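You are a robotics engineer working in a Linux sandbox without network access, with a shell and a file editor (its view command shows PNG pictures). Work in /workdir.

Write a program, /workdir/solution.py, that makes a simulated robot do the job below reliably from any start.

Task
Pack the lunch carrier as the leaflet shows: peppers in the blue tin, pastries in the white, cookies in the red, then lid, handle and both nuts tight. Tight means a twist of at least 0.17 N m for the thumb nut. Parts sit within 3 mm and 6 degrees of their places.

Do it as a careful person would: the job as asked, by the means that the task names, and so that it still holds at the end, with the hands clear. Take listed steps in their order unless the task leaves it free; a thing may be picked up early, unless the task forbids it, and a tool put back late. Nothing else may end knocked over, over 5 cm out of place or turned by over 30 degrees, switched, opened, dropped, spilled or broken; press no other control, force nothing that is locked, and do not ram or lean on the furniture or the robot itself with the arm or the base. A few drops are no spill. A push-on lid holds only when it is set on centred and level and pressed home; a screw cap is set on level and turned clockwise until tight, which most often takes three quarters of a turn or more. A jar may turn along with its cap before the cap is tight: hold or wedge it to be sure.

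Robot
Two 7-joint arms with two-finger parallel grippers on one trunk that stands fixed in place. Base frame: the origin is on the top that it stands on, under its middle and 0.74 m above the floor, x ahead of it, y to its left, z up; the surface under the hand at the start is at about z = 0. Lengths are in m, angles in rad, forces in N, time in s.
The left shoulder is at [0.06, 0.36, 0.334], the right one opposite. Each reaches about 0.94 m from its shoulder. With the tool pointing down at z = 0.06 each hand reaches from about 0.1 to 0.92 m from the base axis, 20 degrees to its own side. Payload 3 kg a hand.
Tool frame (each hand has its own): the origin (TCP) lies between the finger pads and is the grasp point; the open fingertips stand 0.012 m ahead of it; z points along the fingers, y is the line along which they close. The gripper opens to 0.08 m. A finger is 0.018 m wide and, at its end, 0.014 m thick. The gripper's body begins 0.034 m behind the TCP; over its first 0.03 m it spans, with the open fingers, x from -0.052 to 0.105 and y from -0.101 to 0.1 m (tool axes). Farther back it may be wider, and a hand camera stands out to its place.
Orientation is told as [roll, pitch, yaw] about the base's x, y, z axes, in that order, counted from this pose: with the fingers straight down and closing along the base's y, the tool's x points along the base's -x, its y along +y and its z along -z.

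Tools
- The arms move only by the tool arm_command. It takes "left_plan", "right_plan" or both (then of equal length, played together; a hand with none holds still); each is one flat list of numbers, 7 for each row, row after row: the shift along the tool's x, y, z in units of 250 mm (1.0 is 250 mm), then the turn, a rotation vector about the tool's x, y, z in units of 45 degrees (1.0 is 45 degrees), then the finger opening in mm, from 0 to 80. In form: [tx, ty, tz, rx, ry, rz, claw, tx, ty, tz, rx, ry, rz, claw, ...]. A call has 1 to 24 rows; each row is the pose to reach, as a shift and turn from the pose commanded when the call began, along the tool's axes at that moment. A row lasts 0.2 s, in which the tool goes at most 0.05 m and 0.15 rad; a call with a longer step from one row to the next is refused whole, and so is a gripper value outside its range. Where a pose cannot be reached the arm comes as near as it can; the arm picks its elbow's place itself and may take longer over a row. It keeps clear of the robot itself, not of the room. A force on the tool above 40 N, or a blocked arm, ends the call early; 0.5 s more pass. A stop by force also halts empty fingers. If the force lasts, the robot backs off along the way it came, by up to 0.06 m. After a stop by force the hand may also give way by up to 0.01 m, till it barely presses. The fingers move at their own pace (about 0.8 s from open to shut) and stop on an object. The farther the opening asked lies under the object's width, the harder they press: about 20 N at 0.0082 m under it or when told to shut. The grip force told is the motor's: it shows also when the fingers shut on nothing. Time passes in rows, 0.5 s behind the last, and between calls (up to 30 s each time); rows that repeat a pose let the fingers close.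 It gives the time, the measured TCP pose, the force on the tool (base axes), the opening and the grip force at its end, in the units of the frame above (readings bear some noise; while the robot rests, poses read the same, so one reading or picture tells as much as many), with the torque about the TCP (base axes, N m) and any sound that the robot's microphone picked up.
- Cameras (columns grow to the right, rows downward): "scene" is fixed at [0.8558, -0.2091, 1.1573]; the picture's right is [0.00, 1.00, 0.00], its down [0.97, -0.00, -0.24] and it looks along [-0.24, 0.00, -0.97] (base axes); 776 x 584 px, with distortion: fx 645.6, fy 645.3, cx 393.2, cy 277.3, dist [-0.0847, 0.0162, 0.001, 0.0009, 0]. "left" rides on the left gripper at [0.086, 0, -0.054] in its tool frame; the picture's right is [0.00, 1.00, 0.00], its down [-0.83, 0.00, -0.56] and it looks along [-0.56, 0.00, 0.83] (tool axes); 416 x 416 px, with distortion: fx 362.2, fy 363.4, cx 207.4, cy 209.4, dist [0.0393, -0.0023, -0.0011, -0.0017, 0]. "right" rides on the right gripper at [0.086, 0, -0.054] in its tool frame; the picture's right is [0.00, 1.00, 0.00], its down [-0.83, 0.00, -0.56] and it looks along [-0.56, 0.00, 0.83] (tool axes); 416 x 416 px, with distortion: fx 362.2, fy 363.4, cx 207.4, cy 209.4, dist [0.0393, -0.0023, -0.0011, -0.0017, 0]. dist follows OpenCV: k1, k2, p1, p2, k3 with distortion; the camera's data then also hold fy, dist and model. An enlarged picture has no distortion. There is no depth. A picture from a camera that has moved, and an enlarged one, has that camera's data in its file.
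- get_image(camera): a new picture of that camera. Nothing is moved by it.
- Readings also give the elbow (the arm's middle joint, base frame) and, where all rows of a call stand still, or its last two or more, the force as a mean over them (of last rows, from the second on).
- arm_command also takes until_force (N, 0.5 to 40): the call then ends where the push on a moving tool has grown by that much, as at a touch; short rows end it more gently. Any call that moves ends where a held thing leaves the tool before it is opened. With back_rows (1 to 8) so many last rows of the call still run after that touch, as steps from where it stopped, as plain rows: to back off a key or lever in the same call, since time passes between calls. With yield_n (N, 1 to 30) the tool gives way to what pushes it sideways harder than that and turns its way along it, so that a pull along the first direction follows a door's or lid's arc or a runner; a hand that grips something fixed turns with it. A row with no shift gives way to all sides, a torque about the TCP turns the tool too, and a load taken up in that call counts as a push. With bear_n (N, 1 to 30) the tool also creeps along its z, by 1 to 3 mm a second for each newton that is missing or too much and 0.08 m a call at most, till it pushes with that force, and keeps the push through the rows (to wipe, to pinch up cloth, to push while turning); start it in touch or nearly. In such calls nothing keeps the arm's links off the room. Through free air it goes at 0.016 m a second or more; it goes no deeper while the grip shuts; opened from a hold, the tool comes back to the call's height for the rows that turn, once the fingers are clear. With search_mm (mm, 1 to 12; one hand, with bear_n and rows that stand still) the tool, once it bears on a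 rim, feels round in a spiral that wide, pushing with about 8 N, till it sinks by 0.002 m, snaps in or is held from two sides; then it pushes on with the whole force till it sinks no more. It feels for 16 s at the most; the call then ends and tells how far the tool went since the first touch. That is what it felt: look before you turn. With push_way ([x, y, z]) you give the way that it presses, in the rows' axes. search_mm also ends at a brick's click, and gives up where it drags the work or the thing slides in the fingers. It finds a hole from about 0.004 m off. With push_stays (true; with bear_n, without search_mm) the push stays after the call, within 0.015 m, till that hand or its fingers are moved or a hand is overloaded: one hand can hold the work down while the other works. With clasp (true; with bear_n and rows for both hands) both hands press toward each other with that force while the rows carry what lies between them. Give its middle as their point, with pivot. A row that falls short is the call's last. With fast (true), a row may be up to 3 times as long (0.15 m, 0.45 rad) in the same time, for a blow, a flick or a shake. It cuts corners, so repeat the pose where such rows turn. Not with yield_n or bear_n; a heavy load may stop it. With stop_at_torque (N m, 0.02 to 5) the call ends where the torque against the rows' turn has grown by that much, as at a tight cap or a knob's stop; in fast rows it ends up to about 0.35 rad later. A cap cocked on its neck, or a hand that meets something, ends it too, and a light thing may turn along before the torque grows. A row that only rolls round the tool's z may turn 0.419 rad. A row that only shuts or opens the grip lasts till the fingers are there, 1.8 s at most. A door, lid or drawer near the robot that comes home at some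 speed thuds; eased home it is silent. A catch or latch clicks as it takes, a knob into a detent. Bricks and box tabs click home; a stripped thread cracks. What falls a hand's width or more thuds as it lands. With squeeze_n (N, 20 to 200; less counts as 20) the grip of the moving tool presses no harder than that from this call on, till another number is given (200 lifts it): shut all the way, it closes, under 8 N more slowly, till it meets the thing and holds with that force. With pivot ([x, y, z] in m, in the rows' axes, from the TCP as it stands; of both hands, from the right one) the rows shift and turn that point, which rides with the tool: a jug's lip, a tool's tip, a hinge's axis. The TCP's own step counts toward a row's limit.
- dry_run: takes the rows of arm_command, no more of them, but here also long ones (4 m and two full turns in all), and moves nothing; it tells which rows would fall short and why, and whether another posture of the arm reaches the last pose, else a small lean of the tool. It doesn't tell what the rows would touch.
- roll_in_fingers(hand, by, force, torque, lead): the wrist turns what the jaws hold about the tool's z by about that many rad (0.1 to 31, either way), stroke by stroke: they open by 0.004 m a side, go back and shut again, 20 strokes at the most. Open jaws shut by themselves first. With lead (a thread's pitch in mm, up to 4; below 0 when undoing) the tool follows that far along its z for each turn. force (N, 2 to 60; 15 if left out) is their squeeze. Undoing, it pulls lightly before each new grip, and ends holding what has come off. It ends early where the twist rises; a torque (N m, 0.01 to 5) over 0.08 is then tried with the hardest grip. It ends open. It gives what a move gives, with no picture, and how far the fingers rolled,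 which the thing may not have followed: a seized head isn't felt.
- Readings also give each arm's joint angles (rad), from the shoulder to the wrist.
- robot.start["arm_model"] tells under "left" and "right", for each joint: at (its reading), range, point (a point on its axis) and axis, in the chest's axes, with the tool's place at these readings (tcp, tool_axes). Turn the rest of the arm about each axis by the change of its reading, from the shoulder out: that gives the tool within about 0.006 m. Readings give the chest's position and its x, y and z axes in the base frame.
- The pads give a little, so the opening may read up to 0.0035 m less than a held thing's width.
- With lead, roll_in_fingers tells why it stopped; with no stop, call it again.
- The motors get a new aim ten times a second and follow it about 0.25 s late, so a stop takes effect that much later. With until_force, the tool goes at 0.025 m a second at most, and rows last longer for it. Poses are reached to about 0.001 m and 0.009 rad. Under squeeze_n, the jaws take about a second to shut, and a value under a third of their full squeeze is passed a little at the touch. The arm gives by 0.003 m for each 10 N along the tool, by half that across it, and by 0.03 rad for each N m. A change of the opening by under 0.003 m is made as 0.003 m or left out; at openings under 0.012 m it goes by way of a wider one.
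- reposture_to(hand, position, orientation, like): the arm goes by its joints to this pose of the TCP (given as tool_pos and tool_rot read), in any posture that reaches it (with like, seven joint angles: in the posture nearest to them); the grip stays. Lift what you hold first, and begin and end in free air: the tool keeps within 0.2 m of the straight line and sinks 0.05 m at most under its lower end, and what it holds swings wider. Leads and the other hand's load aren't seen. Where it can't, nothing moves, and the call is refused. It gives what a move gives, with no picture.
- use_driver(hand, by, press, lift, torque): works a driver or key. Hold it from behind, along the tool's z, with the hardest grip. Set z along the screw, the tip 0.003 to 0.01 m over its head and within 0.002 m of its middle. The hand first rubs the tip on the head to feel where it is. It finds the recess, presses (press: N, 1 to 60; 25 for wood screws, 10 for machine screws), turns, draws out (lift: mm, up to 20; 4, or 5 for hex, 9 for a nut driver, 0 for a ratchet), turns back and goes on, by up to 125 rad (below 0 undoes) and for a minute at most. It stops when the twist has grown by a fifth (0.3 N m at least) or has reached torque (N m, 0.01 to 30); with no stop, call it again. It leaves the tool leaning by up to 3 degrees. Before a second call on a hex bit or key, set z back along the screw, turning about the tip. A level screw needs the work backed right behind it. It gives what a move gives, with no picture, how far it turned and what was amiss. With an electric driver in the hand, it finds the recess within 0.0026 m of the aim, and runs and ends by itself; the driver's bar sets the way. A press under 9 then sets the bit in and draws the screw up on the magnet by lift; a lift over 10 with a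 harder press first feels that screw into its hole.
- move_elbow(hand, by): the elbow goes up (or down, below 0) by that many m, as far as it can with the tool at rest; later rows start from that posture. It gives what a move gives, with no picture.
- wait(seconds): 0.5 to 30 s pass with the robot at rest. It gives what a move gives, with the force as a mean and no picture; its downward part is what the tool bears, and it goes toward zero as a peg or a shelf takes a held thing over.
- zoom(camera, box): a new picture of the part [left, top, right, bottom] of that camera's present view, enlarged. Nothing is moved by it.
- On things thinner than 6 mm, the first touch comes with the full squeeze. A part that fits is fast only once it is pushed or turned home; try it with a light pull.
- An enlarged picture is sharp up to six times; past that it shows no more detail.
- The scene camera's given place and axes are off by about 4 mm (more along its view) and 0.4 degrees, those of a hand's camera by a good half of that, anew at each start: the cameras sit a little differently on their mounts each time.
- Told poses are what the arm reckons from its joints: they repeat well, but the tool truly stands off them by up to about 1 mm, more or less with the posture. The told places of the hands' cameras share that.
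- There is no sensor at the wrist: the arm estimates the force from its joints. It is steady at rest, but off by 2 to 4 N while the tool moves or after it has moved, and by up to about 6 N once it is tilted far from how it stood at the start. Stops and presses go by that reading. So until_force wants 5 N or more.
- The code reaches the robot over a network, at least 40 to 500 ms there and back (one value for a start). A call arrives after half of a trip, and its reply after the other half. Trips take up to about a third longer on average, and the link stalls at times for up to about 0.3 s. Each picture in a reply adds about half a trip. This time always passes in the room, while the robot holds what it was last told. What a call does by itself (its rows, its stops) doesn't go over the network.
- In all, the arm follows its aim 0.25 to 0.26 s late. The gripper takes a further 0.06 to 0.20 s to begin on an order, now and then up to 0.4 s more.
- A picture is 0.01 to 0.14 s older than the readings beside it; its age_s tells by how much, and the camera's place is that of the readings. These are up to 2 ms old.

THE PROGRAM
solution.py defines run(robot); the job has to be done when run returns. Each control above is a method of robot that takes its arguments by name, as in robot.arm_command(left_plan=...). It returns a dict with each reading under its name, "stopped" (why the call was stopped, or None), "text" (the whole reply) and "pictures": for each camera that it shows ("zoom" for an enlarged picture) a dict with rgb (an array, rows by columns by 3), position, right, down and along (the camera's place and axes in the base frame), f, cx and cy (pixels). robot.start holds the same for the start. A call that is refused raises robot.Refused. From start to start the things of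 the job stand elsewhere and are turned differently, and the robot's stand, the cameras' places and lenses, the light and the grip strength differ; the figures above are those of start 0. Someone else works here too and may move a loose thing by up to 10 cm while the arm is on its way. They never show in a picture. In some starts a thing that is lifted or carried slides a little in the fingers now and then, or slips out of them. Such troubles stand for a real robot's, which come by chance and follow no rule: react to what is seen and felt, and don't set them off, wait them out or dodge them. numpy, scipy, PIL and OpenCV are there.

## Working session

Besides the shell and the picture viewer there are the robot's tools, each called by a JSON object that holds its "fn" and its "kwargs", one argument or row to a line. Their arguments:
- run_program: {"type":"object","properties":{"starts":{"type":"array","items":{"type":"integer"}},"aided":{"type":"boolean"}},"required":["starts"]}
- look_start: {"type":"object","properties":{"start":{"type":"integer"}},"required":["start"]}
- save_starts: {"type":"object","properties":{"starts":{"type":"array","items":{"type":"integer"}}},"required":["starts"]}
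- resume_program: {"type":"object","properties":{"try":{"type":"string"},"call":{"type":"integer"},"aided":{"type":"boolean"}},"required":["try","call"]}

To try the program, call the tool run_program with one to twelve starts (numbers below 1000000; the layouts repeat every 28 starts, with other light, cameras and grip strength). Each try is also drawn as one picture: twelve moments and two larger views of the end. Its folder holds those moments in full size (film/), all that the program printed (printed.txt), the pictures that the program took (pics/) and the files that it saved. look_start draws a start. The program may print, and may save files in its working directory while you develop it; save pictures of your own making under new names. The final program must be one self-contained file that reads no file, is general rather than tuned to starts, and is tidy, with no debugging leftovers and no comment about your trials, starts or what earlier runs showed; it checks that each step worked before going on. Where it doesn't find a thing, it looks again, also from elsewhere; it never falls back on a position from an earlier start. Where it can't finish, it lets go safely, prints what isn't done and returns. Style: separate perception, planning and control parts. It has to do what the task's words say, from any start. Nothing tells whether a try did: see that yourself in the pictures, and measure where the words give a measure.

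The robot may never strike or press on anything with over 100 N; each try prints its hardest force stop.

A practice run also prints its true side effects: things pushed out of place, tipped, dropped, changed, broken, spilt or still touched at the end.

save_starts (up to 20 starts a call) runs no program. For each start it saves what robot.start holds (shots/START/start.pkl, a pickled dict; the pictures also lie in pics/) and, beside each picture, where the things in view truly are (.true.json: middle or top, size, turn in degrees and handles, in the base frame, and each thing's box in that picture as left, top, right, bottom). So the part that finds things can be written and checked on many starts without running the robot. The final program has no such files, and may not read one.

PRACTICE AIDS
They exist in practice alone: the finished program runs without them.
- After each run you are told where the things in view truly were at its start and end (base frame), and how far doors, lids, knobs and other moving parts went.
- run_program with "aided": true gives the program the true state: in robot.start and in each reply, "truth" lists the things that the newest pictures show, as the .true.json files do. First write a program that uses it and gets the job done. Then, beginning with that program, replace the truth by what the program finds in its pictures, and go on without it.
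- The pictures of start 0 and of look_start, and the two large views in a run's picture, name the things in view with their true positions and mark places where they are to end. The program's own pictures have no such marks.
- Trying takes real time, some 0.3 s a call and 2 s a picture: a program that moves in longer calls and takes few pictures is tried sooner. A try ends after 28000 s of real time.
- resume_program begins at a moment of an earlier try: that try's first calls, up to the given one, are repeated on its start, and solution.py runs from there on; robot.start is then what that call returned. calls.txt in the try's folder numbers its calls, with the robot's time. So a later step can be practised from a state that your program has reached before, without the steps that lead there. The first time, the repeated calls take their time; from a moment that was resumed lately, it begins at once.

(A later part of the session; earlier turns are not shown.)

```bash
cd /workdir; cat src/a_geometry.py; cat src/b_fit.py
```

```text
"""Pack the lunch carrier in the order that its leaflet shows.

The file has five parts: geometry (poses and the shapes of the parts and of the hand), perception
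(pictures to poses), planning (poses to grips), control (grips to arm commands) and the job itself.
Lengths are in metres and angles in radians; the tables of shapes are written in millimetres.
"""
import itertools
from dataclasses import dataclass, field

import cv2
import numpy as np
from scipy.spatial import ConvexHull
from scipy.spatial.transform import Rotation

# ======================================================================================================
# Geometry
# ======================================================================================================

MM = 0.001
DEG = np.pi / 180
X, Y, Z = np.eye(3)
DOWN = np.diag([-1.0, 1.0, -1.0])  # the tool's axes with the fingers straight down


def turn(axis, angle=1.0):
    return Rotation.from_rotvec(np.asarray(axis, float) * angle).as_matrix()


def turn_vector(rotation):
    return Rotation.from_matrix(rotation).as_rotvec()


def unit(vector):
    return vector / np.maximum(np.linalg.norm(vector, axis=-1, keepdims=True), 1e-12)


def wrap(angle, period=2 * np.pi):
    return (angle + period / 2) % period - period / 2


def angle_between(a, b):
    return float(np.arccos(np.clip(unit(a) @ unit(b), -1, 1)))


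def shortest_turn(a, b):
    """The rotation that takes direction a to direction b."""
    axis = np.cross(a, b)
    return turn(unit(axis) if np.linalg.norm(axis) > 1e-9 else X, angle_between(a, b))


class Pose:
    """A rigid placement: position p and rotation R."""

    def __init__(self, p=(0.0, 0.0, 0.0), R=None):
        self.p = np.array(p, float)
        self.R = np.eye(3) if R is None else np.array(R, float)

    def __matmul__(self, other):
        return Pose(self.p + self.R @ other.p, self.R @ other.R)

    def __call__(self, points):
        return np.asarray(points) @ self.R.T + self.p

    def inverse(self):
        return Pose(-self.R.T @ self.p, self.R.T)

    def shifted(self, shift):
        return Pose(self.p + shift, self.R)

    def turned(self, rotation):
        return Pose(self.p, rotation @ self.R)

    def toward(self, other, share):
        swing = turn_vector(self.R.T @ other.R)
        return Pose(self.p + share * (other.p - self.p), self.R @ turn(swing, share))

    def gap(self, other):
        """Distance and angle to another pose."""
        return np.linalg.norm(other.p - self.p), np.linalg.norm(turn_vector(self.R.T @ other.R))

    @property
    def yaw(self):
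        return float(np.arctan2(self.R[1, 0] - self.R[0, 1], self.R[0, 0] + self.R[1, 1]))

    @property
    def tilt(self):
        return angle_between(self.R[:, 2], Z)


def circle(radius, z, x=0.0, count=48):
    a = np.linspace(0, 2 * np.pi, count, endpoint=False)
    return np.c_[x + radius * np.cos(a), radius * np.sin(a), np.full(count, float(z))] * MM


class Solid:
    """A convex piece. A cup is open at its top: what lies inside is seen through the opening."""

    def __init__(self, points, coarse=None, cup=False, drawn=True):
        self.points = np.asarray(points)
        planes = ConvexHull(self.points if coarse is None else coarse).equations
        self.planes = np.unique(planes.round(5), axis=0)
        self.middle = (self.points.min(0) + self.points.max(0)) / 2
        self.radius = np.linalg.norm(self.points - self.middle, axis=1).max()
        self.cup, self.drawn = cup, drawn

    def distance(self, points):
        """A lower bound of each point's distance from the piece; negative inside."""
        return (points @ self.planes[:, :3].T + self.planes[:, 3]).max(1)

    def hides(self, points, eye, margin):
        """Which points are hidden from the eye by the piece, grown by the margin."""
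        rays = unit(eye - points)
        near = np.linalg.norm(np.cross(self.middle - points, rays), axis=1) < self.radius + abs(margin)
        hidden = np.zeros(len(points), bool)
        if near.any():
            height = points[near] @ self.planes[:, :3].T + self.planes[:, 3] - margin
            rate = rays[near] @ self.planes[:, :3].T
            reach = -height / np.where(np.abs(rate) < 1e-9, 1e-9, rate)
            enter = np.where(rate < -1e-9, reach, 0.0).max(1)
            exits = np.where(rate >= -1e-9, reach, np.inf)
            leave = np.minimum(exits.min(1), np.linalg.norm(eye - points[near], axis=1))
            through = enter < leave
            if self.cup:
                by_the_top = self.planes[exits.argmin(1), 2] > 0.99
                rim = points[near] + rays[near] * leave[:, None]
                in_opening = np.hypot(rim[:, 0], rim[:, 1]) < TIN_INSIDE * MM
                through &= ~((height.max(1) < 0) & by_the_top & in_opening)
            hidden[near] = through
        return hidden


def lathe(profile, x=0.0, **options):
    """A convex solid of revolution from (radius, z) pairs."""
    facets = 32 if max(r for r, _ in profile) > 40 else 12
    return Solid(np.vstack([circle(r, z, x, 64) for r, z in profile]),
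                 np.vstack([circle(r, z, x, facets) for r, z in profile]), **options)


def corners(xs, ys, zs):
    return np.array(list(itertools.product(xs, ys, zs)), float) * MM


def ring(radius, z, x=0.0):
    """A round edge as points and their tangents."""
    points = circle(radius, z, x, int(np.clip(radius * 2.5, 16, 72)))
    return points, unit(np.roll(points, -1, 0) - np.roll(points, 1, 0))


def line(start, end, count):
    start, end = np.array(start) * MM, np.array(end) * MM
    shares = (np.arange(count)[:, None] + 0.5) / count
    return start + shares * (end - start), np.tile(unit(end - start), (count, 1))


@dataclass
class Shape:
    """What a part looks like: convex pieces, whose outlines show, and sharp edges."""
    solids: list
    edges: list
    centre: np.ndarray
    radius: float
    round: bool = True


ROD_X, ROD_TOP, ROD_RADIUS = 70.0, 165.0, 3.0
TIN_OUTSIDE, TIN_INSIDE, TIN_FOOT, TIN_FLOOR = 57.0, 54.0, 4.0, 5.0
TIN_HEIGHT = {'blue tin': 56.0, 'white tin': 44.0, 'red tin': 36.0}
LUG_TOP, LUG_BOTTOM = 10.0, 16.0  # below the tin's rim
SIDES = (-1, 1)


def tin_shape(height):
    solids = [lathe([(TIN_OUTSIDE, TIN_FOOT), (TIN_OUTSIDE, height)], cup=True)]
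    edges = [ring(TIN_INSIDE, height)]
    for side in SIDES:
        solids.append(lathe([(9, height - LUG_BOTTOM), (9, height - LUG_TOP)], side * ROD_X))
        edges.append(ring(3.8, height - LUG_TOP - 1.5, side * ROD_X))
    return Shape(solids, edges, np.array([0, 0, height - 10]) * MM, 80 * MM, round=False)


def frame_shape():
    solids = [lathe([(57, 0), (57, 8)], cup=True)]
    edges = [ring(54, 8)]
    for side in SIDES:
        solids.append(Solid(corners((side * 56, side * 80), (-8, 8), (0, 4))))
        solids.append(lathe([(3, 8), (3, ROD_TOP - 1.5), (2, ROD_TOP)], side * ROD_X))
    return Shape(solids, edges, np.array([0, 0, 70]) * MM, 115 * MM, round=False)


def lid_shape():
    solids = [lathe([(57, 4), (57, 6), (40, 10), (12, 13)]), lathe([(12.5, 17), (12.5, 26)])]
    return Shape(solids, [ring(12, 26)], np.array([0, 0, 12]) * MM, 58 * MM)


def handle_shape():
    along_x = turn(Y, np.pi / 2)
    grip = np.vstack([circle(r, x, count=16) for r, x in ((6, -25), (8, -13), (8, 13), (6, 25))])
    solids = [Solid(corners((-62, 62), (-10, 10), (0, 4))), Solid(grip @ along_x.T + Z * 36 * MM)]
    edges = []
    for side in SIDES:
        solids.append(lathe([(9, 0), (9, 4)], side * ROD_X))
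        solids.append(lathe([(2.5, 4), (2.5, 32)], side * 33))
        edges.append(ring(3.8, 2.5, side * ROD_X))
    return Shape(solids, edges, np.array([0, 0, 14]) * MM, 80 * MM, round=False)


def round_shape(profiles, edges):
    solids = [lathe(profile) for profile in profiles]
    top = max(z for profile in profiles for _, z in profile)
    radius = max(np.hypot(r, z - top / 2) for profile in profiles for r, z in profile)
    return Shape(solids, [ring(r, z) for r, z in edges], Z * top / 2 * MM, radius * MM)


SHAPES = {
    'frame': frame_shape(),
    'lid': lid_shape(),
    'handle': handle_shape(),
    **{name: tin_shape(height) for name, height in TIN_HEIGHT.items()},
    'pepper': round_shape([[(13, 0), (18.2, 5), (19.6, 28), (16, 37)], [(13.6, 37), (12, 40), (4, 41)]],
                          [(16, 37)]),
    'pastry': round_shape([[(21, 0), (25, 4), (25, 14), (21, 19), (14, 21)]], []),
    'cookie': round_shape([[(16, 0), (20, 4), (20, 10), (16, 16), (6, 19)], [(4.3, 19), (4, 21), (1, 22)]], []),
    'nut': round_shape([[(12.3, 0), (12.3, 12)]], [(12.2, 12), (3.2, 12)]),
}


@dataclass
class Body:
    """A part at a pose."""
    kind: str
    pose: Pose
    quality: float = 0.0

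    @property
    def shape(self):
        return SHAPES[self.kind]

    @property
    def centre(self):
        return self.pose(self.shape.centre)

    def at(self, pose):
        return Body(self.kind, pose, self.quality)


# The hand in its tool frame: z along the fingers, y along their travel.
FINGER_TIP = 12 * MM
CAMERA_AT = np.array([86, 0, -54]) * MM
CAMERA_TILT = np.arctan2(0.563, 0.8264)
CAMERA = Pose(CAMERA_AT, turn(Y, -CAMERA_TILT) @ turn(Z, np.pi / 2))  # columns: right, down, along
FINGER = Solid(np.vstack([corners((-9, 9), (0, 14.5), (12,)), corners((-9.5, 9.5), (0,), (-6,)),
                          corners((-10.5, 10.5), (12, 27), (-24, -34))]))
CAMERA_HOUSING = Solid(CAMERA(corners((-14, 14), (-14, 14), (-27, -1))))
HAND = [
    Solid(np.vstack([corners((-19, 19), (-102, 102), (-34,)), corners((-21, 21), (-102, 102), (-106,)),
                     corners((-32, 32), (-18, 18), (-92, -106))])),
    Solid(corners((-53, -28), (-17, 17), (-41, -78))),
    Solid(np.vstack([corners((28,), (-6, 6), (-85, -98)), corners((90,), (-6, 6), (-60, -73))])),
    lathe([(45, -106), (45, -165), (52, -190), (52, -290)]),
    Solid(corners((-26, 26), (-102, 102), (-106, -148))),
    CAMERA_HOUSING,
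]


def hand_pieces(tool, opening):
    """The hand's convex pieces, each with its pose."""
    fingers = [(FINGER, tool @ Pose(side * opening / 2 * Y, np.diag([side, side, 1.0]))) for side in SIDES]
    return fingers + [(piece, tool) for piece in HAND]


# ======================================================================================================
# Perception: pictures, and the fitting of known shapes to their edges
# ======================================================================================================

class View:
    """One picture with its camera. `blinds` are placed solids that may hide what is looked for."""

    def __init__(self, picture, mount=None, blinds=()):
        self.rgb = np.asarray(picture['rgb'])
        axes = np.c_[picture['right'], picture['down'], picture['along']]
        self.told = Pose(picture['position'], Rotation.from_matrix(axes).as_matrix())
        self.mount = mount or Pose()
        self.focal = np.array([picture['f'], picture.get('fy', picture['f'])], float)
        self.middle = np.array([picture['cx'], picture['cy']], float)
        self.lens = np.array(picture.get('dist', np.zeros(5)), float)
        self.size = np.array(self.rgb.shape[1::-1])
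        self.blinds = list(blinds)
        self.slip = np.zeros(2)
        red, green, blue = cv2.split(cv2.GaussianBlur(self.rgb.astype(np.float32), (0, 0), 0.8))
        self.tones = cv2.merge([(red + green + blue) / 3, 1.6 * (red - green), 1.6 * ((red + green) / 2 - blue)])

    @property
    def camera(self):
        return self.told @ self.mount

    def project(self, points):
        local = self.camera.inverse()(np.atleast_2d(points))
        x, y = np.clip(local[:, :2] / np.maximum(local[:, 2:], 1e-3), -2, 2).T
        k1, k2, p1, p2, _ = self.lens
        r2 = x * x + y * y
        grow = 1 + k1 * r2 + k2 * r2 * r2
        bent = np.c_[x * grow + 2 * p1 * x * y + p2 * (r2 + 2 * x * x),
                     y * grow + p1 * (r2 + 2 * y * y) + 2 * p2 * x * y]
        return bent * self.focal + self.middle + self.slip

    def rays(self, pixels):
        matrix = np.array([[self.focal[0], 0, self.middle[0]], [0, self.focal[1], self.middle[1]], [0, 0, 1]])
        flat = cv2.undistortPoints(np.array(pixels, float).reshape(-1, 1, 2), matrix, self.lens)[:, 0]
        return unit(np.c_[flat, np.ones(len(flat))] @ self.camera.R.T)

    def on_plane(self, pixels, z):
        rays, eye = self.rays(pixels), self.camera.p
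        return eye + rays * (z - eye[2]) / np.minimum(rays[:, 2:], -1e-3)

    def scale(self, point):
        """Pixels per metre at a point."""
        return self.focal[0] / max((point - self.camera.p) @ self.camera.R[:, 2], 0.02)

    def inside(self, pixels, border=3):
        return ((pixels > border) & (pixels < self.size - 1 - border)).all(1)

    def sees(self, points, blinds=()):
        """Which points lie in the picture and are not hidden."""
        points = np.atleast_2d(points)
        seen, eye = self.inside(self.project(points)), self.camera.p
        for solid, pose, margin in itertools.chain(self.blinds, blinds):
            back = pose.inverse()
            seen &= ~solid.hides(back(points), back(eye), margin)
        return seen


def sample(image, pixels):
    pixels = np.asarray(pixels, np.float32)
    return cv2.remap(image, pixels[..., 0], pixels[..., 1], cv2.INTER_LINEAR, borderMode=cv2.BORDER_REPLICATE)


def blinds_of(bodies, margin=0.7 * MM):
    return [(solid, body.pose, margin) for body in bodies for solid in body.shape.solids]


def outline(view, points):
    """Evenly spaced points on the outline of a convex piece, with the outline's direction."""
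    pixels = view.project(points)
    order = cv2.convexHull(pixels.astype(np.float32), returnPoints=False)[:, 0]
    order = np.append(order, order[0])
    run = np.r_[0, np.cumsum(np.linalg.norm(np.diff(pixels[order], axis=0), axis=1))]
    count = int(np.clip(run[-1] / 4, 12, 110))
    stations = (np.arange(count) + 0.5) * run[-1] / count
    leg = np.clip(np.searchsorted(run, stations) - 1, 0, len(order) - 2)
    share = ((stations - run[leg]) / np.maximum(run[leg + 1] - run[leg], 1e-9))[:, None]
    start, end = points[order[leg]], points[order[leg + 1]]
    return start + share * (end - start), unit(end - start)


def contours(view, body, blinds=()):
    """The visible contour points of a body and their normals in the picture."""
    solids = body.shape.solids
    curves = [outline(view, body.pose(solid.points)) for solid in solids if solid.drawn]
    curves += [(body.pose(points), tangents @ body.pose.R.T) for points, tangents in body.shape.edges]
    points, tangents = (np.vstack(part) for part in zip(*curves))
    lifted = points + unit(view.camera.p - points) * 2.5 * MM
    seen = view.sees(lifted, [(solid, body.pose, -0.35 * MM) for solid in solids] + list(blinds))
    points, tangents = points[seen], tangents[seen]
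    run = unit(view.project(points + tangents * 1e-4) - view.project(points))
    return points, np.c_[run[:, 1], -run[:, 0]]


def edge_peaks(view, pixels, normals, reach):
    """Along each normal, the offsets and strengths (0 to 1) of the clearest edges within reach."""
    step = max(1.0, reach / 16)
    offsets = np.arange(-reach - 2 * step, reach + 2.01 * step, step)
    along = np.c_[-normals[:, 1], normals[:, 0]][:, None]
    spots = pixels[:, None] + offsets[None, :, None] * normals[:, None]
    profile = sum(sample(view.tones, spots + side * 1.5 * along) for side in (-1, 0, 1)) / 3
    slope = np.linalg.norm(profile[:, 2:] - profile[:, :-2], axis=2) / (profile[:, 1:-1, 0] + 50)
    before, here, after = slope[:, :-2], slope[:, 1:-1], slope[:, 2:]
    strength = np.where((here >= before) & (here > after), here ** 2 / (here ** 2 + 0.11 ** 2), 0)
    fine = 0.5 * (before - after) / np.minimum(before - 2 * here + after, -1e-9)
    best = np.argsort(-strength * np.exp(-0.5 * (offsets[2:-2] / reach) ** 2), axis=1)[:, :4]
    rows = np.arange(len(pixels))[:, None]
    return offsets[2:-2][best] + step * np.clip(fine[rows, best], -1, 1), strength[rows, best]


FREE = (20 * MM, 20 * MM, 20 * MM, 0.4, 0.4, 0.4)
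RESTING = (20 * MM, 20 * MM, 0.2 * MM, 0.002, 0.002, 0.4)
VIEW_SLIP = 0.35 * MM  # how far a picture may lie off its told place
EDGE_NOISE = 2.0  # pixels; neighbouring samples share their errors, so this is set high


def fit(bodies, views, doubts, reach=4 * MM, scenery=(), mount_doubt=None):
    """Move the bodies until their contours lie on the pictures' edges.

    `doubts` gives for each body the spread of its present pose: three shifts and three turns in base axes.
    With `mount_doubt` the mount that the views' camera shares is fitted too. Each body's quality is set to
    the share of its contour that found an edge. Returns the spread of each fitted pose.
    """
    starts = [Pose(body.centre, body.pose.R) for body in bodies]
    first_view, first_mount = 6 * len(bodies), 6 * len(bodies) + 2 * len(views)
    slips = [np.full(2, VIEW_SLIP * view.scale(bodies[0].centre) * (1 if len(views) > 1 else 0.01)) for view in views]
    prior = np.concatenate([*doubts, *slips, mount_doubt or np.full(6, 1e-7)]) ** -2.0
    for view in views:
        view.slip = np.zeros(2)
    for narrowing in (1.0, 0.5, 0.25, 0.1):
        marks = []
        for (b, body), (v, view) in itertools.product(enumerate(bodies), enumerate(views)):
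            others = blinds_of([other for other in (*bodies, *scenery) if other is not body])
            points, normals = contours(view, body, others)
            if len(points) > 5:
                span = max(3.0, reach * narrowing * view.scale(body.centre))
                pixels = view.project(points)
                offsets, strengths = edge_peaks(view, pixels, normals, span)
                targets = (pixels * normals).sum(1)[:, None] + offsets
                marks.append((b, v, body.pose.inverse()(points), normals, targets, strengths, span))
        for tightening in (0.6, 0.45, 0.33):
            state = np.concatenate(
                [np.r_[body.centre - start.p, turn_vector(body.pose.R @ start.R.T)] for body, start in zip(bodies, starts)]
                + [view.slip for view in views] + [views[0].mount.p, turn_vector(views[0].mount.R)])
            state[first_mount:] *= mount_doubt is not None
            normal_matrix, pull = np.diag(prior), -prior * state
            support = np.zeros((len(bodies), 2))
            for b, v, local, normals, targets, strengths, span in marks:
                body, view = bodies[b], views[v]
                points, camera = body.pose(local), view.camera
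                misses = targets - (view.project(points) * normals).sum(1)[:, None]
                likely = strengths * np.exp(-0.5 * (misses / (span * tightening)) ** 2)
                miss = (likely * misses).sum(1) / (likely.sum(1) + 1e-9)
                weight = likely.sum(1) / (likely.sum(1) + 0.25) / max(EDGE_NOISE, span * tightening) ** 2
                seen = camera.inverse()(points)
                slope = np.c_[normals, -(normals * seen[:, :2]).sum(1) / seen[:, 2]] * view.focal[0] / seen[:, 2:]
                world = slope @ camera.R.T
                jacobian = np.c_[world, np.cross(points - body.centre, world), normals, -slope, -np.cross(seen, slope)]
                if body.shape.round:
                    jacobian[:, 3:6] -= np.outer(jacobian[:, 3:6] @ body.pose.R[:, 2], body.pose.R[:, 2])
                slots = np.r_[6 * b:6 * b + 6, first_view + 2 * v:first_view + 2 * v + 2, first_mount:first_mount + 6]
                normal_matrix[np.ix_(slots, slots)] += jacobian.T @ (jacobian * weight[:, None])
                pull[slots] += jacobian.T @ (weight * miss)
                tolerance = max(1.2, 0.4 * MM * view.scale(body.centre))
                support[b] += (strengths * np.exp(-0.5 * (misses / tolerance) ** 2)).max(1).sum(), len(points)
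            change = np.linalg.solve(normal_matrix, pull)
            for b, body in enumerate(bodies):
                rotation = turn(change[6 * b + 3:6 * b + 6]) @ body.pose.R
                body.pose = Pose(body.centre + change[6 * b:6 * b + 3] - rotation @ body.shape.centre, rotation)
                body.quality = support[b, 0] / max(support[b, 1], 25)
            for v, view in enumerate(views):
                view.slip = view.slip + change[first_view + 2 * v:first_view + 2 * v + 2]
                if mount_doubt:
                    view.mount = view.mount @ Pose(change[first_mount:first_mount + 3], turn(change[first_mount + 3:]))
    return np.sqrt(np.diag(np.linalg.inv(normal_matrix))[:first_view]).reshape(-1, 6)
```

```bash
cd /workdir; cat dev/lib.py dev/base.py dev/e5.py dev/mont.py
```

```text
import glob, json, sys, time, pickle, os
sys.path.insert(0,'/workdir/dev')
from mont import mont
for _f in sorted(glob.glob('/workdir/src/[a-z]_*.py')):
    exec(compile(open(_f).read(), _f, 'exec'))
np.set_printoptions(precision=4, suppress=True, linewidth=170)
def loadpic(f):
    d = json.load(open(f[:-4] + '.json')); d['rgb'] = cv2.imread(f)[:, :, ::-1].copy(); return d
def tool_of(view): return view.told @ CAMERA.inverse()
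def loadview(f, mount=None, opening=0.08):
    v = View(loadpic(f), mount)
    if opening is not None: v.blinds = [(s, p, 1.5*MM) for s, p in hand_pieces(tool_of(v), opening)[:2]]
    return v
def draw(view, bodies, k=2, scenery=(), col=(0,255,0)):
    im = cv2.resize(np.ascontiguousarray(view.rgb[:, :, ::-1]), None, fx=k, fy=k, interpolation=cv2.INTER_CUBIC)
    for b in bodies:
        P, N = contours(view, b, blinds_of([o for o in (*bodies, *scenery) if o is not b]))
        if len(P):
            for u in view.project(P):
                cv2.circle(im, tuple(np.round(((u + 0.5) * k - 0.5) * 16).astype(int)), 16, col, -1, cv2.LINE_AA, 4)
    return im
def fmt(b): return f"{b.kind} p={np.round(b.pose.p*1000,2)} yaw={b.pose.yaw/DEG:.2f} tilt={b.pose.tilt/DEG:.1f} q={b.quality:.2f}"
import json, pickle, time
import numpy as np
import cv2
from scipy.spatial.transform import Rotation as Rot

R_DOWN = np.diag([-1.0, 1.0, -1.0])
def rpy_to_R(rpy):
    return Rot.from_euler('xyz', rpy).as_matrix() @ R_DOWN
def R_to_rpy(R):
    return Rot.from_matrix(R @ R_DOWN.T).as_euler('xyz')
def Rz(a): return Rot.from_euler('z', a).as_matrix()
def Ry(a): return Rot.from_euler('y', a).as_matrix()
def Rx(a): return Rot.from_euler('x', a).as_matrix()

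class Arm:
    def __init__(s, robot, side):
        s.robot, s.side = robot, side
        s.read(robot.start)
        s.claw = s.width * 1000
        s.cp, s.cR = s.p.copy(), s.R.copy()
    def read(s, r):
        s.r = r
        s.p = np.array(r[s.side + '_tool_pos']); s.R = rpy_to_R(r[s.side + '_tool_rot'])
        s.f = np.array(r[s.side + '_ft_force']); s.width = r[s.side + '_gripper_width']
        s.q = np.array(r[s.side + '_joint angles'])
    def move(s, p, R=None, claw=None, step=0.04, astep=0.13, hold=0, **kw):
        R = s.cR if R is None else R
        p = np.array(p, float)
        if claw is not None: s.claw = claw
        p0, R0 = s.cp.copy(), s.cR.copy()
        rv = Rot.from_matrix(R0.T @ R).as_rotvec()
        n = max(1, int(np.ceil(max(np.linalg.norm(p - p0) / step, np.linalg.norm(rv) / astep))))
        poses = [(p0 + (p - p0) * k / n, R0 @ Rot.from_rotvec(rv * k / n).as_matrix()) for k in range(1, n + 1)]
        poses += [poses[-1]] * hold
        while poses:
            part, poses = poses[:24], poses[24:]
            rows = []
            for pp, RR in part:
                rows += list(s.cR.T @ (pp - s.cp) / 0.25) + list(Rot.from_matrix(s.cR.T @ RR).as_rotvec() / (np.pi / 4)) + [s.claw]
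            r = s.robot.arm_command(**{s.side + '_plan': [float(v) for v in rows]}, **kw)
            s.read(r)
            s.cp, s.cR = part[-1]
            if r['stopped'] or np.linalg.norm(s.p - s.cp) > 0.004:
                print('SHORT', s.side, r['stopped'], s.cp, s.p, r['text'].splitlines()[-3:])
                s.cp, s.cR = s.p.copy(), s.R.copy()
                break
        return r

CAM_P = np.array([0.086, 0, -0.054])
CAM_TILT = np.arctan2(0.563, 0.8264)
def cam_pose(target, dist, yaw, lean):
    """tool pose so that the camera looks at target; lean = angle of the view from straight down"""
    R = Rz(yaw) @ Ry(CAM_TILT - lean) @ R_DOWN
    along = R @ np.array([-np.sin(CAM_TILT), 0, np.cos(CAM_TILT)])
    return np.array(target) - dist * along - R @ CAM_P, R

def move2(robot, goals, hold=0, step=0.048, astep=0.145):
    n = 1
    for A, p, R in goals:
        n = max(n, int(np.ceil(max(np.linalg.norm(p - A.cp) / step, Rot.from_matrix(A.cR.T @ R).magnitude() / astep))))
    assert n + hold <= 24
    kw = {}
    for A, p, R in goals:
        rv = Rot.from_matrix(A.cR.T @ R).as_rotvec(); d = A.cR.T @ (p - A.cp)
        rows = []
        for k in list(range(1, n + 1)) + [n] * hold:
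            rows += list(d * k / n / 0.25) + list(rv * k / n / (np.pi / 4)) + [A.claw]
        kw[A.side + '_plan'] = [float(v) for v in rows]
    r = robot.arm_command(**kw)
    for A, p, R in goals:
        A.read(r); A.cp, A.cR = np.array(p), R
        if np.linalg.norm(A.p - p) > 0.004: print('SHORT', A.side, p, A.p, r['stopped'])
    return r
def run(robot):
    t0 = time.time()
    L, R = Arm(robot, 'left'), Arm(robot, 'right')
    truth = robot.start['truth']
    fr = [t for t in truth if t['name'] == 'carrier frame'][0]
    r = move2(robot, [(L,) + cam_pose([0.53, 0.15, 0], 0.52, 0, 0), (R,) + cam_pose([0.47, -0.42, 0], 0.56, 0, 0)])
    a = robot.get_image(camera='left'); b = robot.get_image(camera='right')
    c = np.array(fr['centre'])
    r = move2(robot, [(L,) + cam_pose([0.55, 0.2, 0], 0.36, 0, 0), (R,) + cam_pose(c, 0.30, 0, 0.0)])
    a2 = robot.get_image(camera='left'); b2 = robot.zoom(camera='right', box=[47, 49, 367, 369])
    r = move2(robot, [(L,) + cam_pose([0.55, 0.2, 0], 0.36, 0, 0.5), (R,) + cam_pose(c, 0.30, 1.2, 0.6)])
    a3 = robot.get_image(camera='left'); b3 = robot.zoom(camera='right', box=[47, 49, 367, 369])
    json.dump({'start': truth, 'l': a['truth'], 'r': b['truth'], 'l2': a2['truth'], 'l3': a3['truth']}, open('truth.json', 'w'))
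    print('time', t0, time.time(), time.time() - t0, r['time_s'])
import sys,cv2,numpy as np
def mont(files,cols,out,scale=1.0):
    ims=[cv2.imread(f) if isinstance(f,str) else f for f in files]
    ims=[cv2.resize(i,None,fx=scale,fy=scale,interpolation=cv2.INTER_AREA if scale<1 else cv2.INTER_CUBIC) for i in ims]
    h=max(i.shape[0] for i in ims); w=max(i.shape[1] for i in ims)
    rows=(len(ims)+cols-1)//cols
    M=np.zeros((rows*h,cols*w,3),np.uint8)
    for k,i in enumerate(ims):
        M[k//cols*h:k//cols*h+i.shape[0],k%cols*w:k%cols*w+i.shape[1]]=i
    cv2.imwrite(out,M)
if __name__=='__main__':
    mont(sys.argv[4:],int(sys.argv[2]),sys.argv[1],float(sys.argv[3]))
```

View /workdir/start0/pics/000_scene.png

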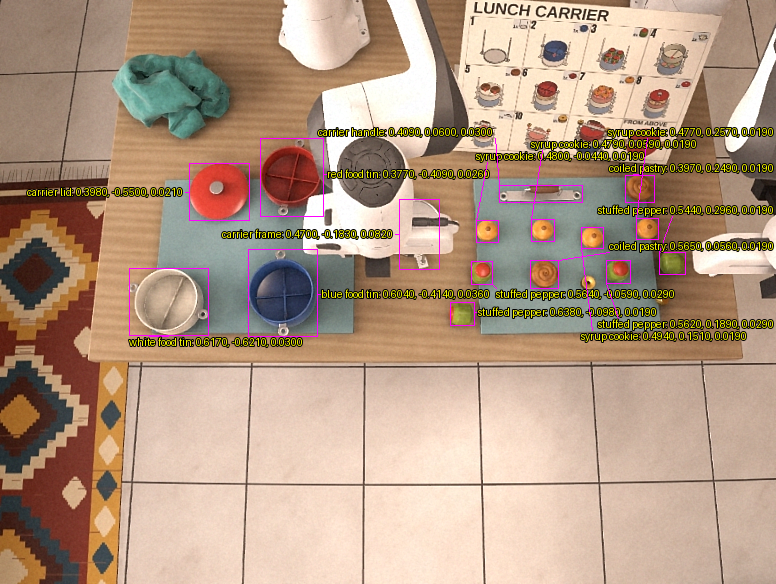

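```bash
cd /workdir; ls runs/008_start0 runs/008_start0/pics runs/004_start0/pics runs/005_start0/pics runs/007_start0/pics; ls shots/0 shots/0/pics; cat shots/0/pics/*scene.true.json | head -c 5000; ls pics v | head -80
```

```text
runs/004_start0/pics:
000_left.json
000_left.png
000_right.json
000_right.png
000_scene.json
000_scene.png
003_scene.json
003_scene.png
004_zoom.json
004_zoom.png
005_zoom.json
005_zoom.png
006_zoom.json
006_zoom.png
007_zoom.json
007_zoom.png
008_zoom.json
008_zoom.png
009_zoom.json
009_zoom.png

runs/005_start0/pics:
000_left.json
000_left.png
000_right.json
000_right.png
000_scene.json
000_scene.png
003_zoom.json
003_zoom.png
006_zoom.json
006_zoom.png
008_zoom.json
008_zoom.png
011_zoom.json
011_zoom.png
013_zoom.json
013_zoom.png
015_zoom.json
015_zoom.png
018_zoom.json
018_zoom.png
020_zoom.json
020_zoom.png
024_zoom.json
024_zoom.png
026_zoom.json
026_zoom.png
029_zoom.json
029_zoom.png
031_zoom.json
031_zoom.png
035_zoom.json
035_zoom.png
038_zoom.json
038_zoom.png
040_zoom.json
040_zoom.png
043_zoom.json
043_zoom.png
045_zoom.json
045_zoom.png
048_zoom.json
048_zoom.png
050_zoom.json
050_zoom.png
053_zoom.json
053_zoom.png
055_zoom.json
055_zoom.png
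058_zoom.json
058_zoom.png
060_zoom.json
060_zoom.png
063_zoom.json
063_zoom.png

runs/007_start0/pics:
000_left.json
000_left.png
000_right.json
000_right.png
000_scene.json
000_scene.png
009_zoom.json
009_zoom.png
010_zoom.json
010_zoom.png
013_zoom.json
013_zoom.png
014_right.json
014_right.png
030_zoom.json
030_zoom.png
031_zoom.json
031_zoom.png
033_zoom.json
033_zoom.png
034_right.json
034_right.png
050_zoom.json
050_zoom.png
051_zoom.json
051_zoom.png
053_zoom.json
053_zoom.png
054_right.json
054_right.png
069_zoom.json
069_zoom.png
072_zoom.json
072_zoom.png
073_right.json
073_right.png
084_zoom.json
084_zoom.png
086_zoom.json
086_zoom.png
089_zoom.json
089_zoom.png

runs/008_start0:
calls.txt
film
film.png
pics
printed.txt
solution.py
truth.json

runs/008_start0/pics:
000_left.json
000_left.png
000_right.json
000_right.png
000_scene.json
000_scene.png
002_left.json
002_left.png
003_right.json
003_right.png
006_left.json
006_left.png
007_zoom.json
007_zoom.png
009_left.json
009_left.png
010_zoom.json
010_zoom.png
shots/0:
pics
start.pkl

shots/0/pics:
000_left.json
000_left.png
000_left.true.json
000_right.json
000_right.png
000_right.true.json
000_scene.json
000_scene.png
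000_scene.true.json
{"time_s": 0.0, "things": [{"name": "carrier frame", "centre": [0.47, -0.183, 0.082], "size": [0.16, 0.114, 0.165], "yaw": 16.0, "tilt": 0, "foot_top_z": [0.0, 0.165], "box": [399, 199, 439, 269]}, {"name": "blue food tin", "centre": [0.604, -0.414, 0.036], "size": [0.158, 0.114, 0.056], "yaw": 4.0, "tilt": 0, "foot_top_z": [0.008, 0.064], "box": [248, 249, 317, 336]}, {"name": "white food tin", "centre": [0.617, -0.621, 0.03], "size": [0.158, 0.114, 0.044], "yaw": 69.0, "tilt": 0, "foot_top_z": [0.008, 0.052], "box": [129, 268, 208, 335]}, {"name": "red food tin", "centre": [0.377, -0.409, 0.026], "size": [0.158, 0.114, 0.036], "yaw": 169.0, "tilt": 0, "foot_top_z": [0.008, 0.044], "box": [260, 138, 323, 216]}, {"name": "stuffed pepper", "centre": [0.638, -0.098, 0.019], "size": [0.04, 0.04, 0.041], "yaw": 173.0, "tilt": 86, "foot_top_z": [-0.01, 0.049], "box": [450, 302, 474, 325]}, {"name": "stuffed pepper", "centre": [0.564, -0.059, 0.029], "size": [0.04, 0.04, 0.041], "yaw": 96.0, "tilt": 0, "foot_top_z": [0.008, 0.049], "box": [471, 261, 492, 284]}, {"name": "stuffed pepper", "centre": [0.562, 0.189, 0.029], "size": [0.04, 0.04, 0.041], "yaw": -83.0, "tilt": 0, "foot_top_z": [0.008, 0.049], "box": [606, 260, 630, 283]}, {"name": "stuffed pepper", "centre": [0.544, 0.296, 0.019], "size": [0.04, 0.04, 0.041], "yaw": 3.0, "tilt": 86, "foot_top_z": [-0.01, 0.049], "box": [659, 252, 685, 274]}, {"name": "coiled pastry", "centre": [0.565, 0.056, 0.019], "size": [0.05, 0.05, 0.021], "yaw": 19.0, "tilt": 0, "foot_top_z": [0.008, 0.029], "box": [530, 260, 558, 288]}, {"name": "coiled pastry", "centre": [0.397, 0.249, 0.019], "size": [0.05, 0.05, 0.021], "yaw": -128.0, "tilt": 0, "foot_top_z": [0.008, 0.029], "box": [625, 175, 654, 202]}, {"name": "syrup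 cookie", "centre": [0.48, -0.044, 0.019], "size": [0.04, 0.04, 0.022], "yaw": 160.0, "tilt": 0, "foot_top_z": [0.008, 0.03], "box": [476, 220, 498, 242]}, {"name": "syrup cookie", "centre": [0.479, 0.059, 0.019], "size": [0.04, 0.04, 0.022], "yaw": 91.0, "tilt": 0, "foot_top_z": [0.008, 0.03], "box": [531, 219, 554, 241]}, {"name": "syrup cookie", "centre": [0.494, 0.151, 0.019], "size": [0.04, 0.04, 0.022], "yaw": 100.0, "tilt": 0, "foot_top_z": [0.008, 0.03], "box": [581, 227, 603, 248]}, {"name": "syrup cookie", "centre": [0.477, 0.257, 0.019], "size": [0.04, 0.04, 0.022], "yaw": -14.0, "tilt": 0, "foot_top_z": [0.008, 0.03], "box": [636, 218, 658, 239]}, {"name": "carrier lid", "centre": [0.398, -0.55, 0.021], "size": [0.114, 0.114, 0.026], "yaw": -179.0, "tilt": 0, "foot_top_z": [0.008, 0.034], "box": [189, 163, 249, 220]}, {"name": "carrier handle", "centre": [0.409, 0.06, 0.03], "size": [0.158, 0.02, 0.044], "yaw": 91.0, "tilt": 0, "foot_top_z": [0.008, 0.052], "box": [499, 185, 582, 202]}]}pics:

v:
a.png
b.png
leaf.png
m0.png
m1.png
m2.png
m3.png
```

```bash
cd /workdir; python3 -c "
import cv2,glob
for f in sorted(glob.glob('runs/004_start0/pics/*zoom.png')): print(f, cv2.imread(f).shape)
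print(cv2.imread('v/leaf.png').shape)
"; python3 dev/mont.py v/leaf2.png 3 0.8 runs/004_start0/pics/*zoom.png
```

```text
runs/004_start0/pics/004_zoom.png (584, 776, 3)
runs/004_start0/pics/005_zoom.png (584, 776, 3)
runs/004_start0/pics/006_zoom.png (584, 776, 3)
runs/004_start0/pics/007_zoom.png (584, 776, 3)
runs/004_start0/pics/008_zoom.png (584, 776, 3)
runs/004_start0/pics/009_zoom.png (416, 416, 3)
(900, 1400, 3)
```

View /workdir/v/leaf2.png

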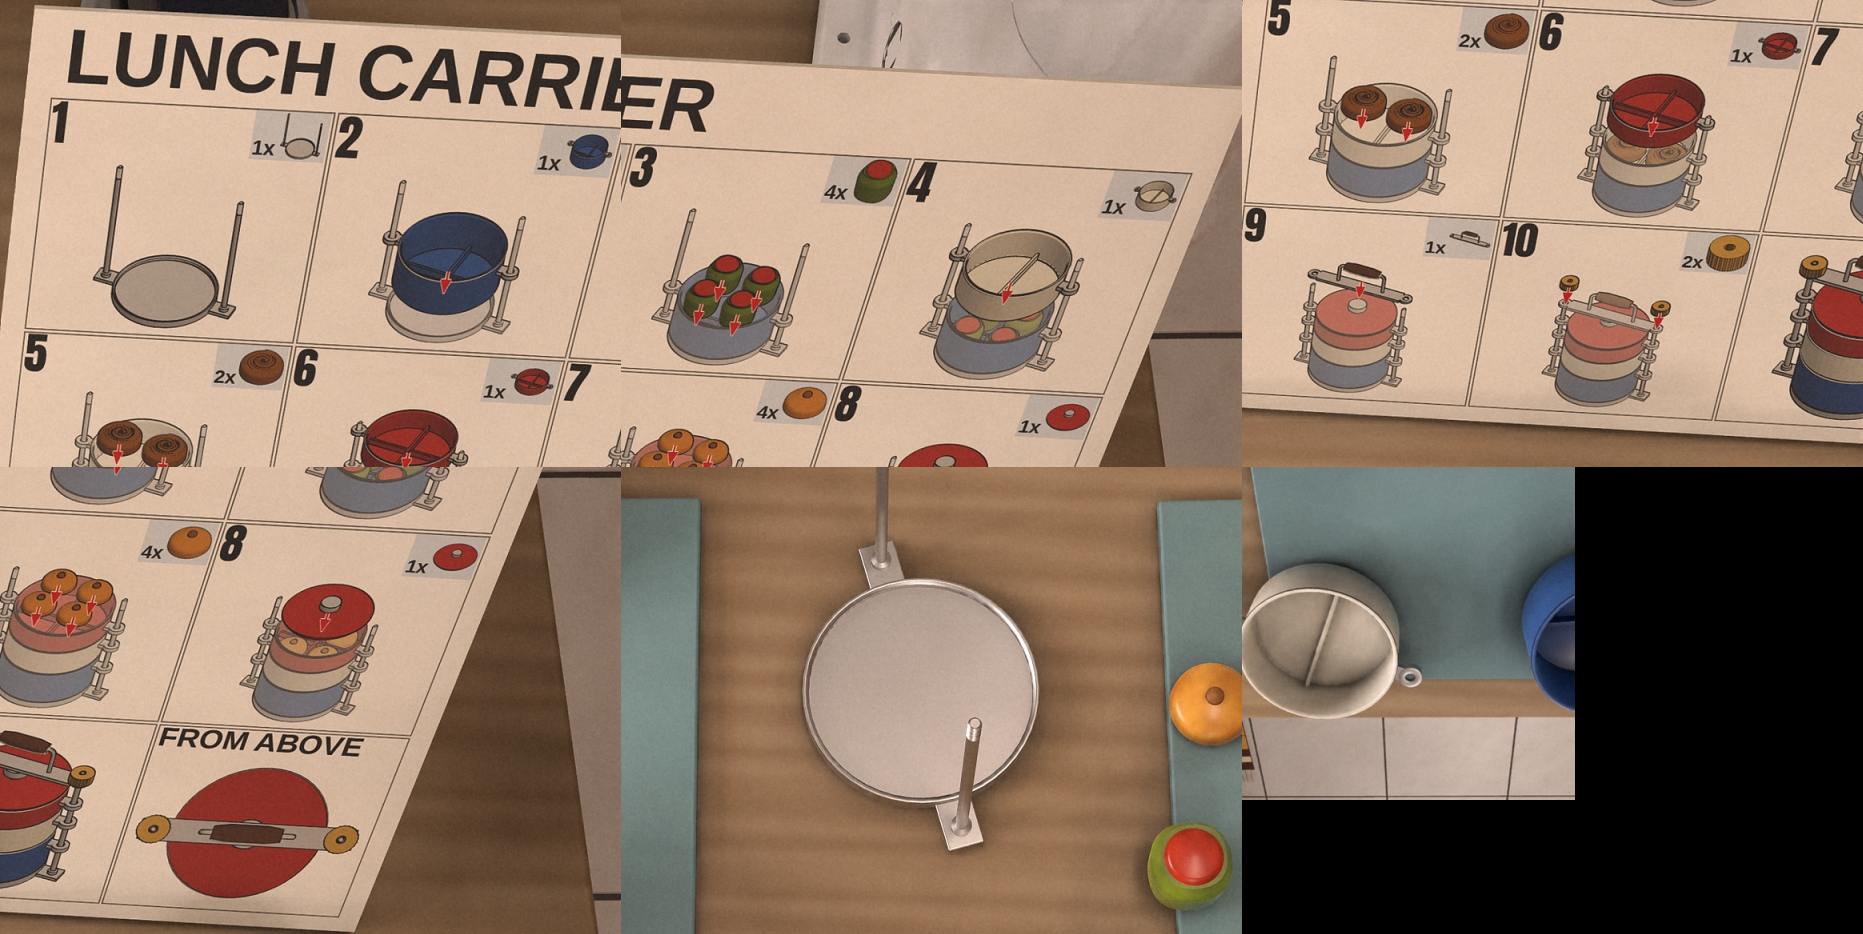

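```bash
cd /workdir; python3 -c "
import pickle,json
s=pickle.load(open('shots/0/start.pkl','rb'))
print(s.keys())
print(json.dumps(s['arm_model'],default=lambda o:o.tolist())[:3500])
for i in range(28):
    s=pickle.load(open(f'shots/{i}/start.pkl','rb'))
    print(i,s['chest position'],s['left_tool_pos'],s['right_tool_pos'],s['left_tool_rot'],s['right_tool_rot']) if i%4==0 else None
"; head -c 1500 runs/007_start0/calls.txt; ls runs/003_start22; head -c 2500 runs/003_start22/printed.txt; head -c 2500 runs/004_start0/printed.txt
```

```text
dict_keys(['stopped', 'text', 'time_s', 'left_tool_pos', 'left_tool_rot', 'left_ft_force', 'left_ft_torque', 'left_gripper_width', 'left_gripper_force', 'left_joint angles', 'left_elbow', 'right_tool_pos', 'right_tool_rot', 'right_ft_force', 'right_ft_torque', 'right_gripper_width', 'right_gripper_force', 'right_joint angles', 'right_elbow', 'chest position', 'chest axes', 'pictures', 'arm_model'])
{"left": {"at": [0.06318, 0.11135, 0.085, 1.98357, -0.01134, 1.04667, 0.15376], "range": [[-2.86234, 2.86234], [-1.72788, 1.72788], [-2.86234, 2.86234], [0.10472, 3.03687], [-2.86234, 2.86234], [-0.57596, 3.12414], [-3.64774, 2.07694]], "point": [[0.06, 0.36, 0.0], [0.06, 0.36, 0.0], [0.0951, 0.3578, 0.3141], [0.1761, 0.3456, 0.3049], [0.5457, 0.2895, 0.1843], [0.5457, 0.2895, 0.1843], [0.6327, 0.2761, 0.0773]], "axis": [[0.0, 0.0, -1.0], [0.0632, 0.998, 0.0], [-0.1109, 0.007, -0.9938], [0.1471, 0.9891, -0.0094], [-0.8558, 0.1321, 0.5002], [0.1528, 0.9883, 0.0004], [-0.0005, -0.0004, 1.0]], "slides": [false, false, false, false, false, false, false], "tcp": [0.6327, 0.2761, -0.0227], "tool_axes": [[-1.0, -0.0004, -0.0005], [-0.0004, 1.0, 0.0004], [0.0005, 0.0004, -1.0]]}, "right": {"at": [0.13491, 0.0651, 0.0946, 2.1478, -0.00768, 0.92886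, 0.2337], "range": [[-2.86234, 2.86234], [-1.72788, 1.72788], [-2.86234, 2.86234], [0.10472, 3.03687], [-2.86234, 2.86234], [-0.57596, 3.12414], [-3.64774, 2.07694]], "point": [[0.06, -0.36, 0.0], [0.06, -0.36, 0.0], [0.0803, -0.3572, 0.3154], [0.1605, -0.3385, 0.31], [0.5079, -0.2564, 0.1463], [0.5079, -0.2564, 0.1463], [0.5936, -0.236, 0.0393]], "axis": [[0.0, 0.0, 1.0], [-0.1345, 0.9909, 0.0], [0.0644, 0.0087, 0.9979], [-0.2272, 0.9738, 0.0061], [0.7793, 0.1856, -0.5985], [-0.2317, 0.9728, 0.0], [0.0003, 0.0001, -1.0]], "slides": [false, false, false, false, false, false, false], "tcp": [0.5936, -0.236, -0.0607], "tool_axes": [[-1.0, -0.0001, -0.0003], [-0.0001, 1.0, 0.0001], [0.0003, 0.0001, -1.0]]}}
0 [-0.0001, 0.0, 0.334] [0.6325, 0.2761, 0.3113] [0.5936, -0.2359, 0.2732] [0.0, 0.0, 0.0] [0.0, 0.0, 0.0]
4 [0.0001, 0.0001, 0.3339] [0.5392, 0.2548, 0.2587] [0.5903, -0.1961, 0.2994] [0.0, 0.0, -0.002] [0.0, 0.0, 0.0]
8 [-0.0, 0.0, 0.334] [0.5474, 0.2461, 0.2782] [0.5075, -0.2367, 0.2618] [0.0, 0.0, 0.0] [0.0, 0.0, 0.0]
12 [-0.0001, 0.0001, 0.3339] [0.6018, 0.2432, 0.3005] [0.53, -0.1616, 0.3127] [0.0, 0.0, 0.0] [0.0, 0.0, 0.002]
16 [0.0001, 0.0002, 0.3339] [0.6035, 0.1876, 0.3435] [0.6336, -0.2453, 0.2672] [0.0, 0.0, 0.0] [0.0, 0.0, 0.0]
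20 [0.0001, 0.0001, 0.3341] [0.5391, 0.2535, 0.3423] [0.543, -0.2565, 0.3131] [0.0, 0.0, 0.0] [0.0, 0.0, 0.0]
24 [0.0001, -0.0003, 0.3342] [0.5236, 0.1811, 0.3128] [0.5764, -0.2548, 0.309] [0.0, 0.0, 0.0] [0.0, 0.0, 0.0]
1 2.8 s arm_command
2 5.4 s arm_command
3 6.8 s arm_command
4 9.1 s arm_command
5 11.1 s arm_command
6 14.9 s arm_command
7 15.1 s zoom
8 15.3 s zoom
9 17.2 s arm_command
10 17.4 s zoom
11 17.6 s get_image
12 19.2 s arm_command
13 21.1 s arm_command
14 22.6 s arm_command
15 23.9 s arm_command
16 25.9 s arm_command
17 28.3 s arm_command
18 30.2 s arm_command
19 31.6 s arm_command
20 33.9 s arm_command
21 37.1 s arm_command
22 38.9 s arm_command
23 39.1 s zoom
24 39.3 s zoom
25 41.2 s arm_command
26 41.3 s zoom
27 41.5 s get_image
28 44.3 s arm_command
29 46.1 s arm_command
30 47.6 s arm_command
31 48.9 s arm_command
32 51.5 s arm_command
33 54.5 s arm_command
34 56.4 s arm_command
35 57.6 s arm_command
36 59.9 s arm_command
37 62.3 s arm_command
38 64.1 s arm_command
39 64.3 s zoom
40 64.5 s zoom
41 66.4 s arm_command
42 66.5 s zoom
43 66.8 s get_image
44 69.5 s arm_command
45 71.3 s arm_command
46 72.8 s arm_command
47 74.2 s arm_command
48 76.0 s arm_command
49 77.2 s arm_command
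50 79.1 s arm_command
51 80.3 s arm_command
52 82.6 s arm_command
53 85.3 s arm_command
54 87.0 s arm_command
55 87.1 s zoom
56 89.1 s arm_command
57 89.2 s zoom
58 89.4 s get_image
59 91.5 s arm_command
60 93.4 s arm_command
61 95.0 s arm_command
62 96.3 s arm_command
63 98.1 s arm_command
64 99.3 s arm_command
65 103.2 s arm_command
66 106.4 s arm_command
67 106.5 s zoom
68 108.5 s arm_command
69 108.6 s zoom
70 110.5 s arm_command
71 110.7 s zoom
pics
10.446800947189331 time_s: 3.2
left_tool_pos: [0.6325, 0.2763, 0.3114]
left_tool_rot: [0.0, 0.0, 0.0]
left_ft_force: [-0.3, 0.6, 1.3]
left_ft_torque: [-0.08, -0.09, 0.03]
left_gripper_width: 0.08
left_gripper_force: 0.2
left_joint angles: [0.063, 0.112, 0.086, 1.984, -0.012, 1.047, 0.154]
left_elbow: [0.1761, 0.3459, 0.6389]
right_tool_pos: [0.4504, -0.55, 0.3501]
right_tool_rot: [0.0, 0.0, 0.0]
right_ft_force: [2.5, 0.4, -0.5]
right_ft_torque: [-0.08, 0.31, -0.04]
right_gripper_width: 0.08
right_gripper_force: 0.0
right_joint angles: [-0.161, -0.372, -0.269, 2.4, -0.108, 1.101, -0.365]
right_elbow: [0.017, -0.3749, 0.6571]
right joints allow a turn about the tool's z of: [2.618, -4.014]
chest position: [-0.0001, 0.0, 0.334]
chest axes: [[1.0, 0.0, 0.0], [0.0, 1.0, 0.0], [0.0, 0.0, 1.0]] ['stopped', 'text', 'time_s', 'left_tool_pos', 'left_tool_rot', 'left_ft_force', 'left_ft_torque', 'left_gripper_width', 'left_gripper_force', 'left_joint angles', 'left_elbow', 'right_tool_pos', 'right_tool_rot', 'right_ft_force', 'right_ft_torque', 'right_gripper_width', 'right_gripper_force', 'right_joint angles', 'right_elbow', "right joints allow a turn about the tool's z of", 'chest position', 'chest axes', 'truth', 'pictures'] []
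time_s: 4.8
left_tool_pos: [0.5502, 0.4508, 0.3507]
left_tool_rot: [-0.002, -0.003, 0.0]
left_ft_force: [1.6, -0.2, 1.7]
left_ft_torque: [-0.2, -0.14, 0.07]
left_gripper_width: 0.08
left_gripper_force: 0.1
left_joint angles: [-0.098, -0.162, -0.084, 2.206, -0.012, 1.096, -0.175]
left_elbow: [0.0891, 0.3699, 0.659]
right_tool_pos: [0.4505, -0.5497, 0.3499]
right_tool_rot: [0.0, 0.0, 0.0]
right_ft_force: [2.6, 0.9, -1.3]
right_ft_torque: [-0.09, 0.32, -0.06]
right_gripper_width: 0.08
right_gripper_force: 0.1
right_joint angles: [-0.161, -0.37, -0.269, 2.402, -0.108, 1.101, -0.363]
right_elbow: [0.017, -0.3749, 0.6571]
left joints allow a turn about the tool's z of: [3.491, -2.269]
chest position: [-0.0001, 0.0, 0.334]
chest axes: [[1.0, 0.0001, 0.0], [-0.0001, 1.0, 0.0], [0.0, 0.0, 1.0]]
2.292393684387207 taken ['stopped', 'text', 'taken', 'truth', 'pictures'] ['scene']
{'position': array([ 0.8558, -0.2091,  1.1573]), 'right': array([0.0015, 1.    , 0.    ]), 'down': array([ 0.9708, -0.0014, -0.2399]), 'along': array([-2.399e-01,  4.000e-04, -9.708e-01]), 'f': 645.6, 'cx': 393.2, 'cy': 277.3, 'fy': 645.3, 'dist': array([-0.0847,  0.0162,  0.001 ,  0.0009,  0.    ]), 'model': 'radial', 'age_s': 0.116}
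2.720951795578003 5.79 times; it has an f,head: cannot open 'runs/003_start22/printed.txt' for reading: No such file or directory
```

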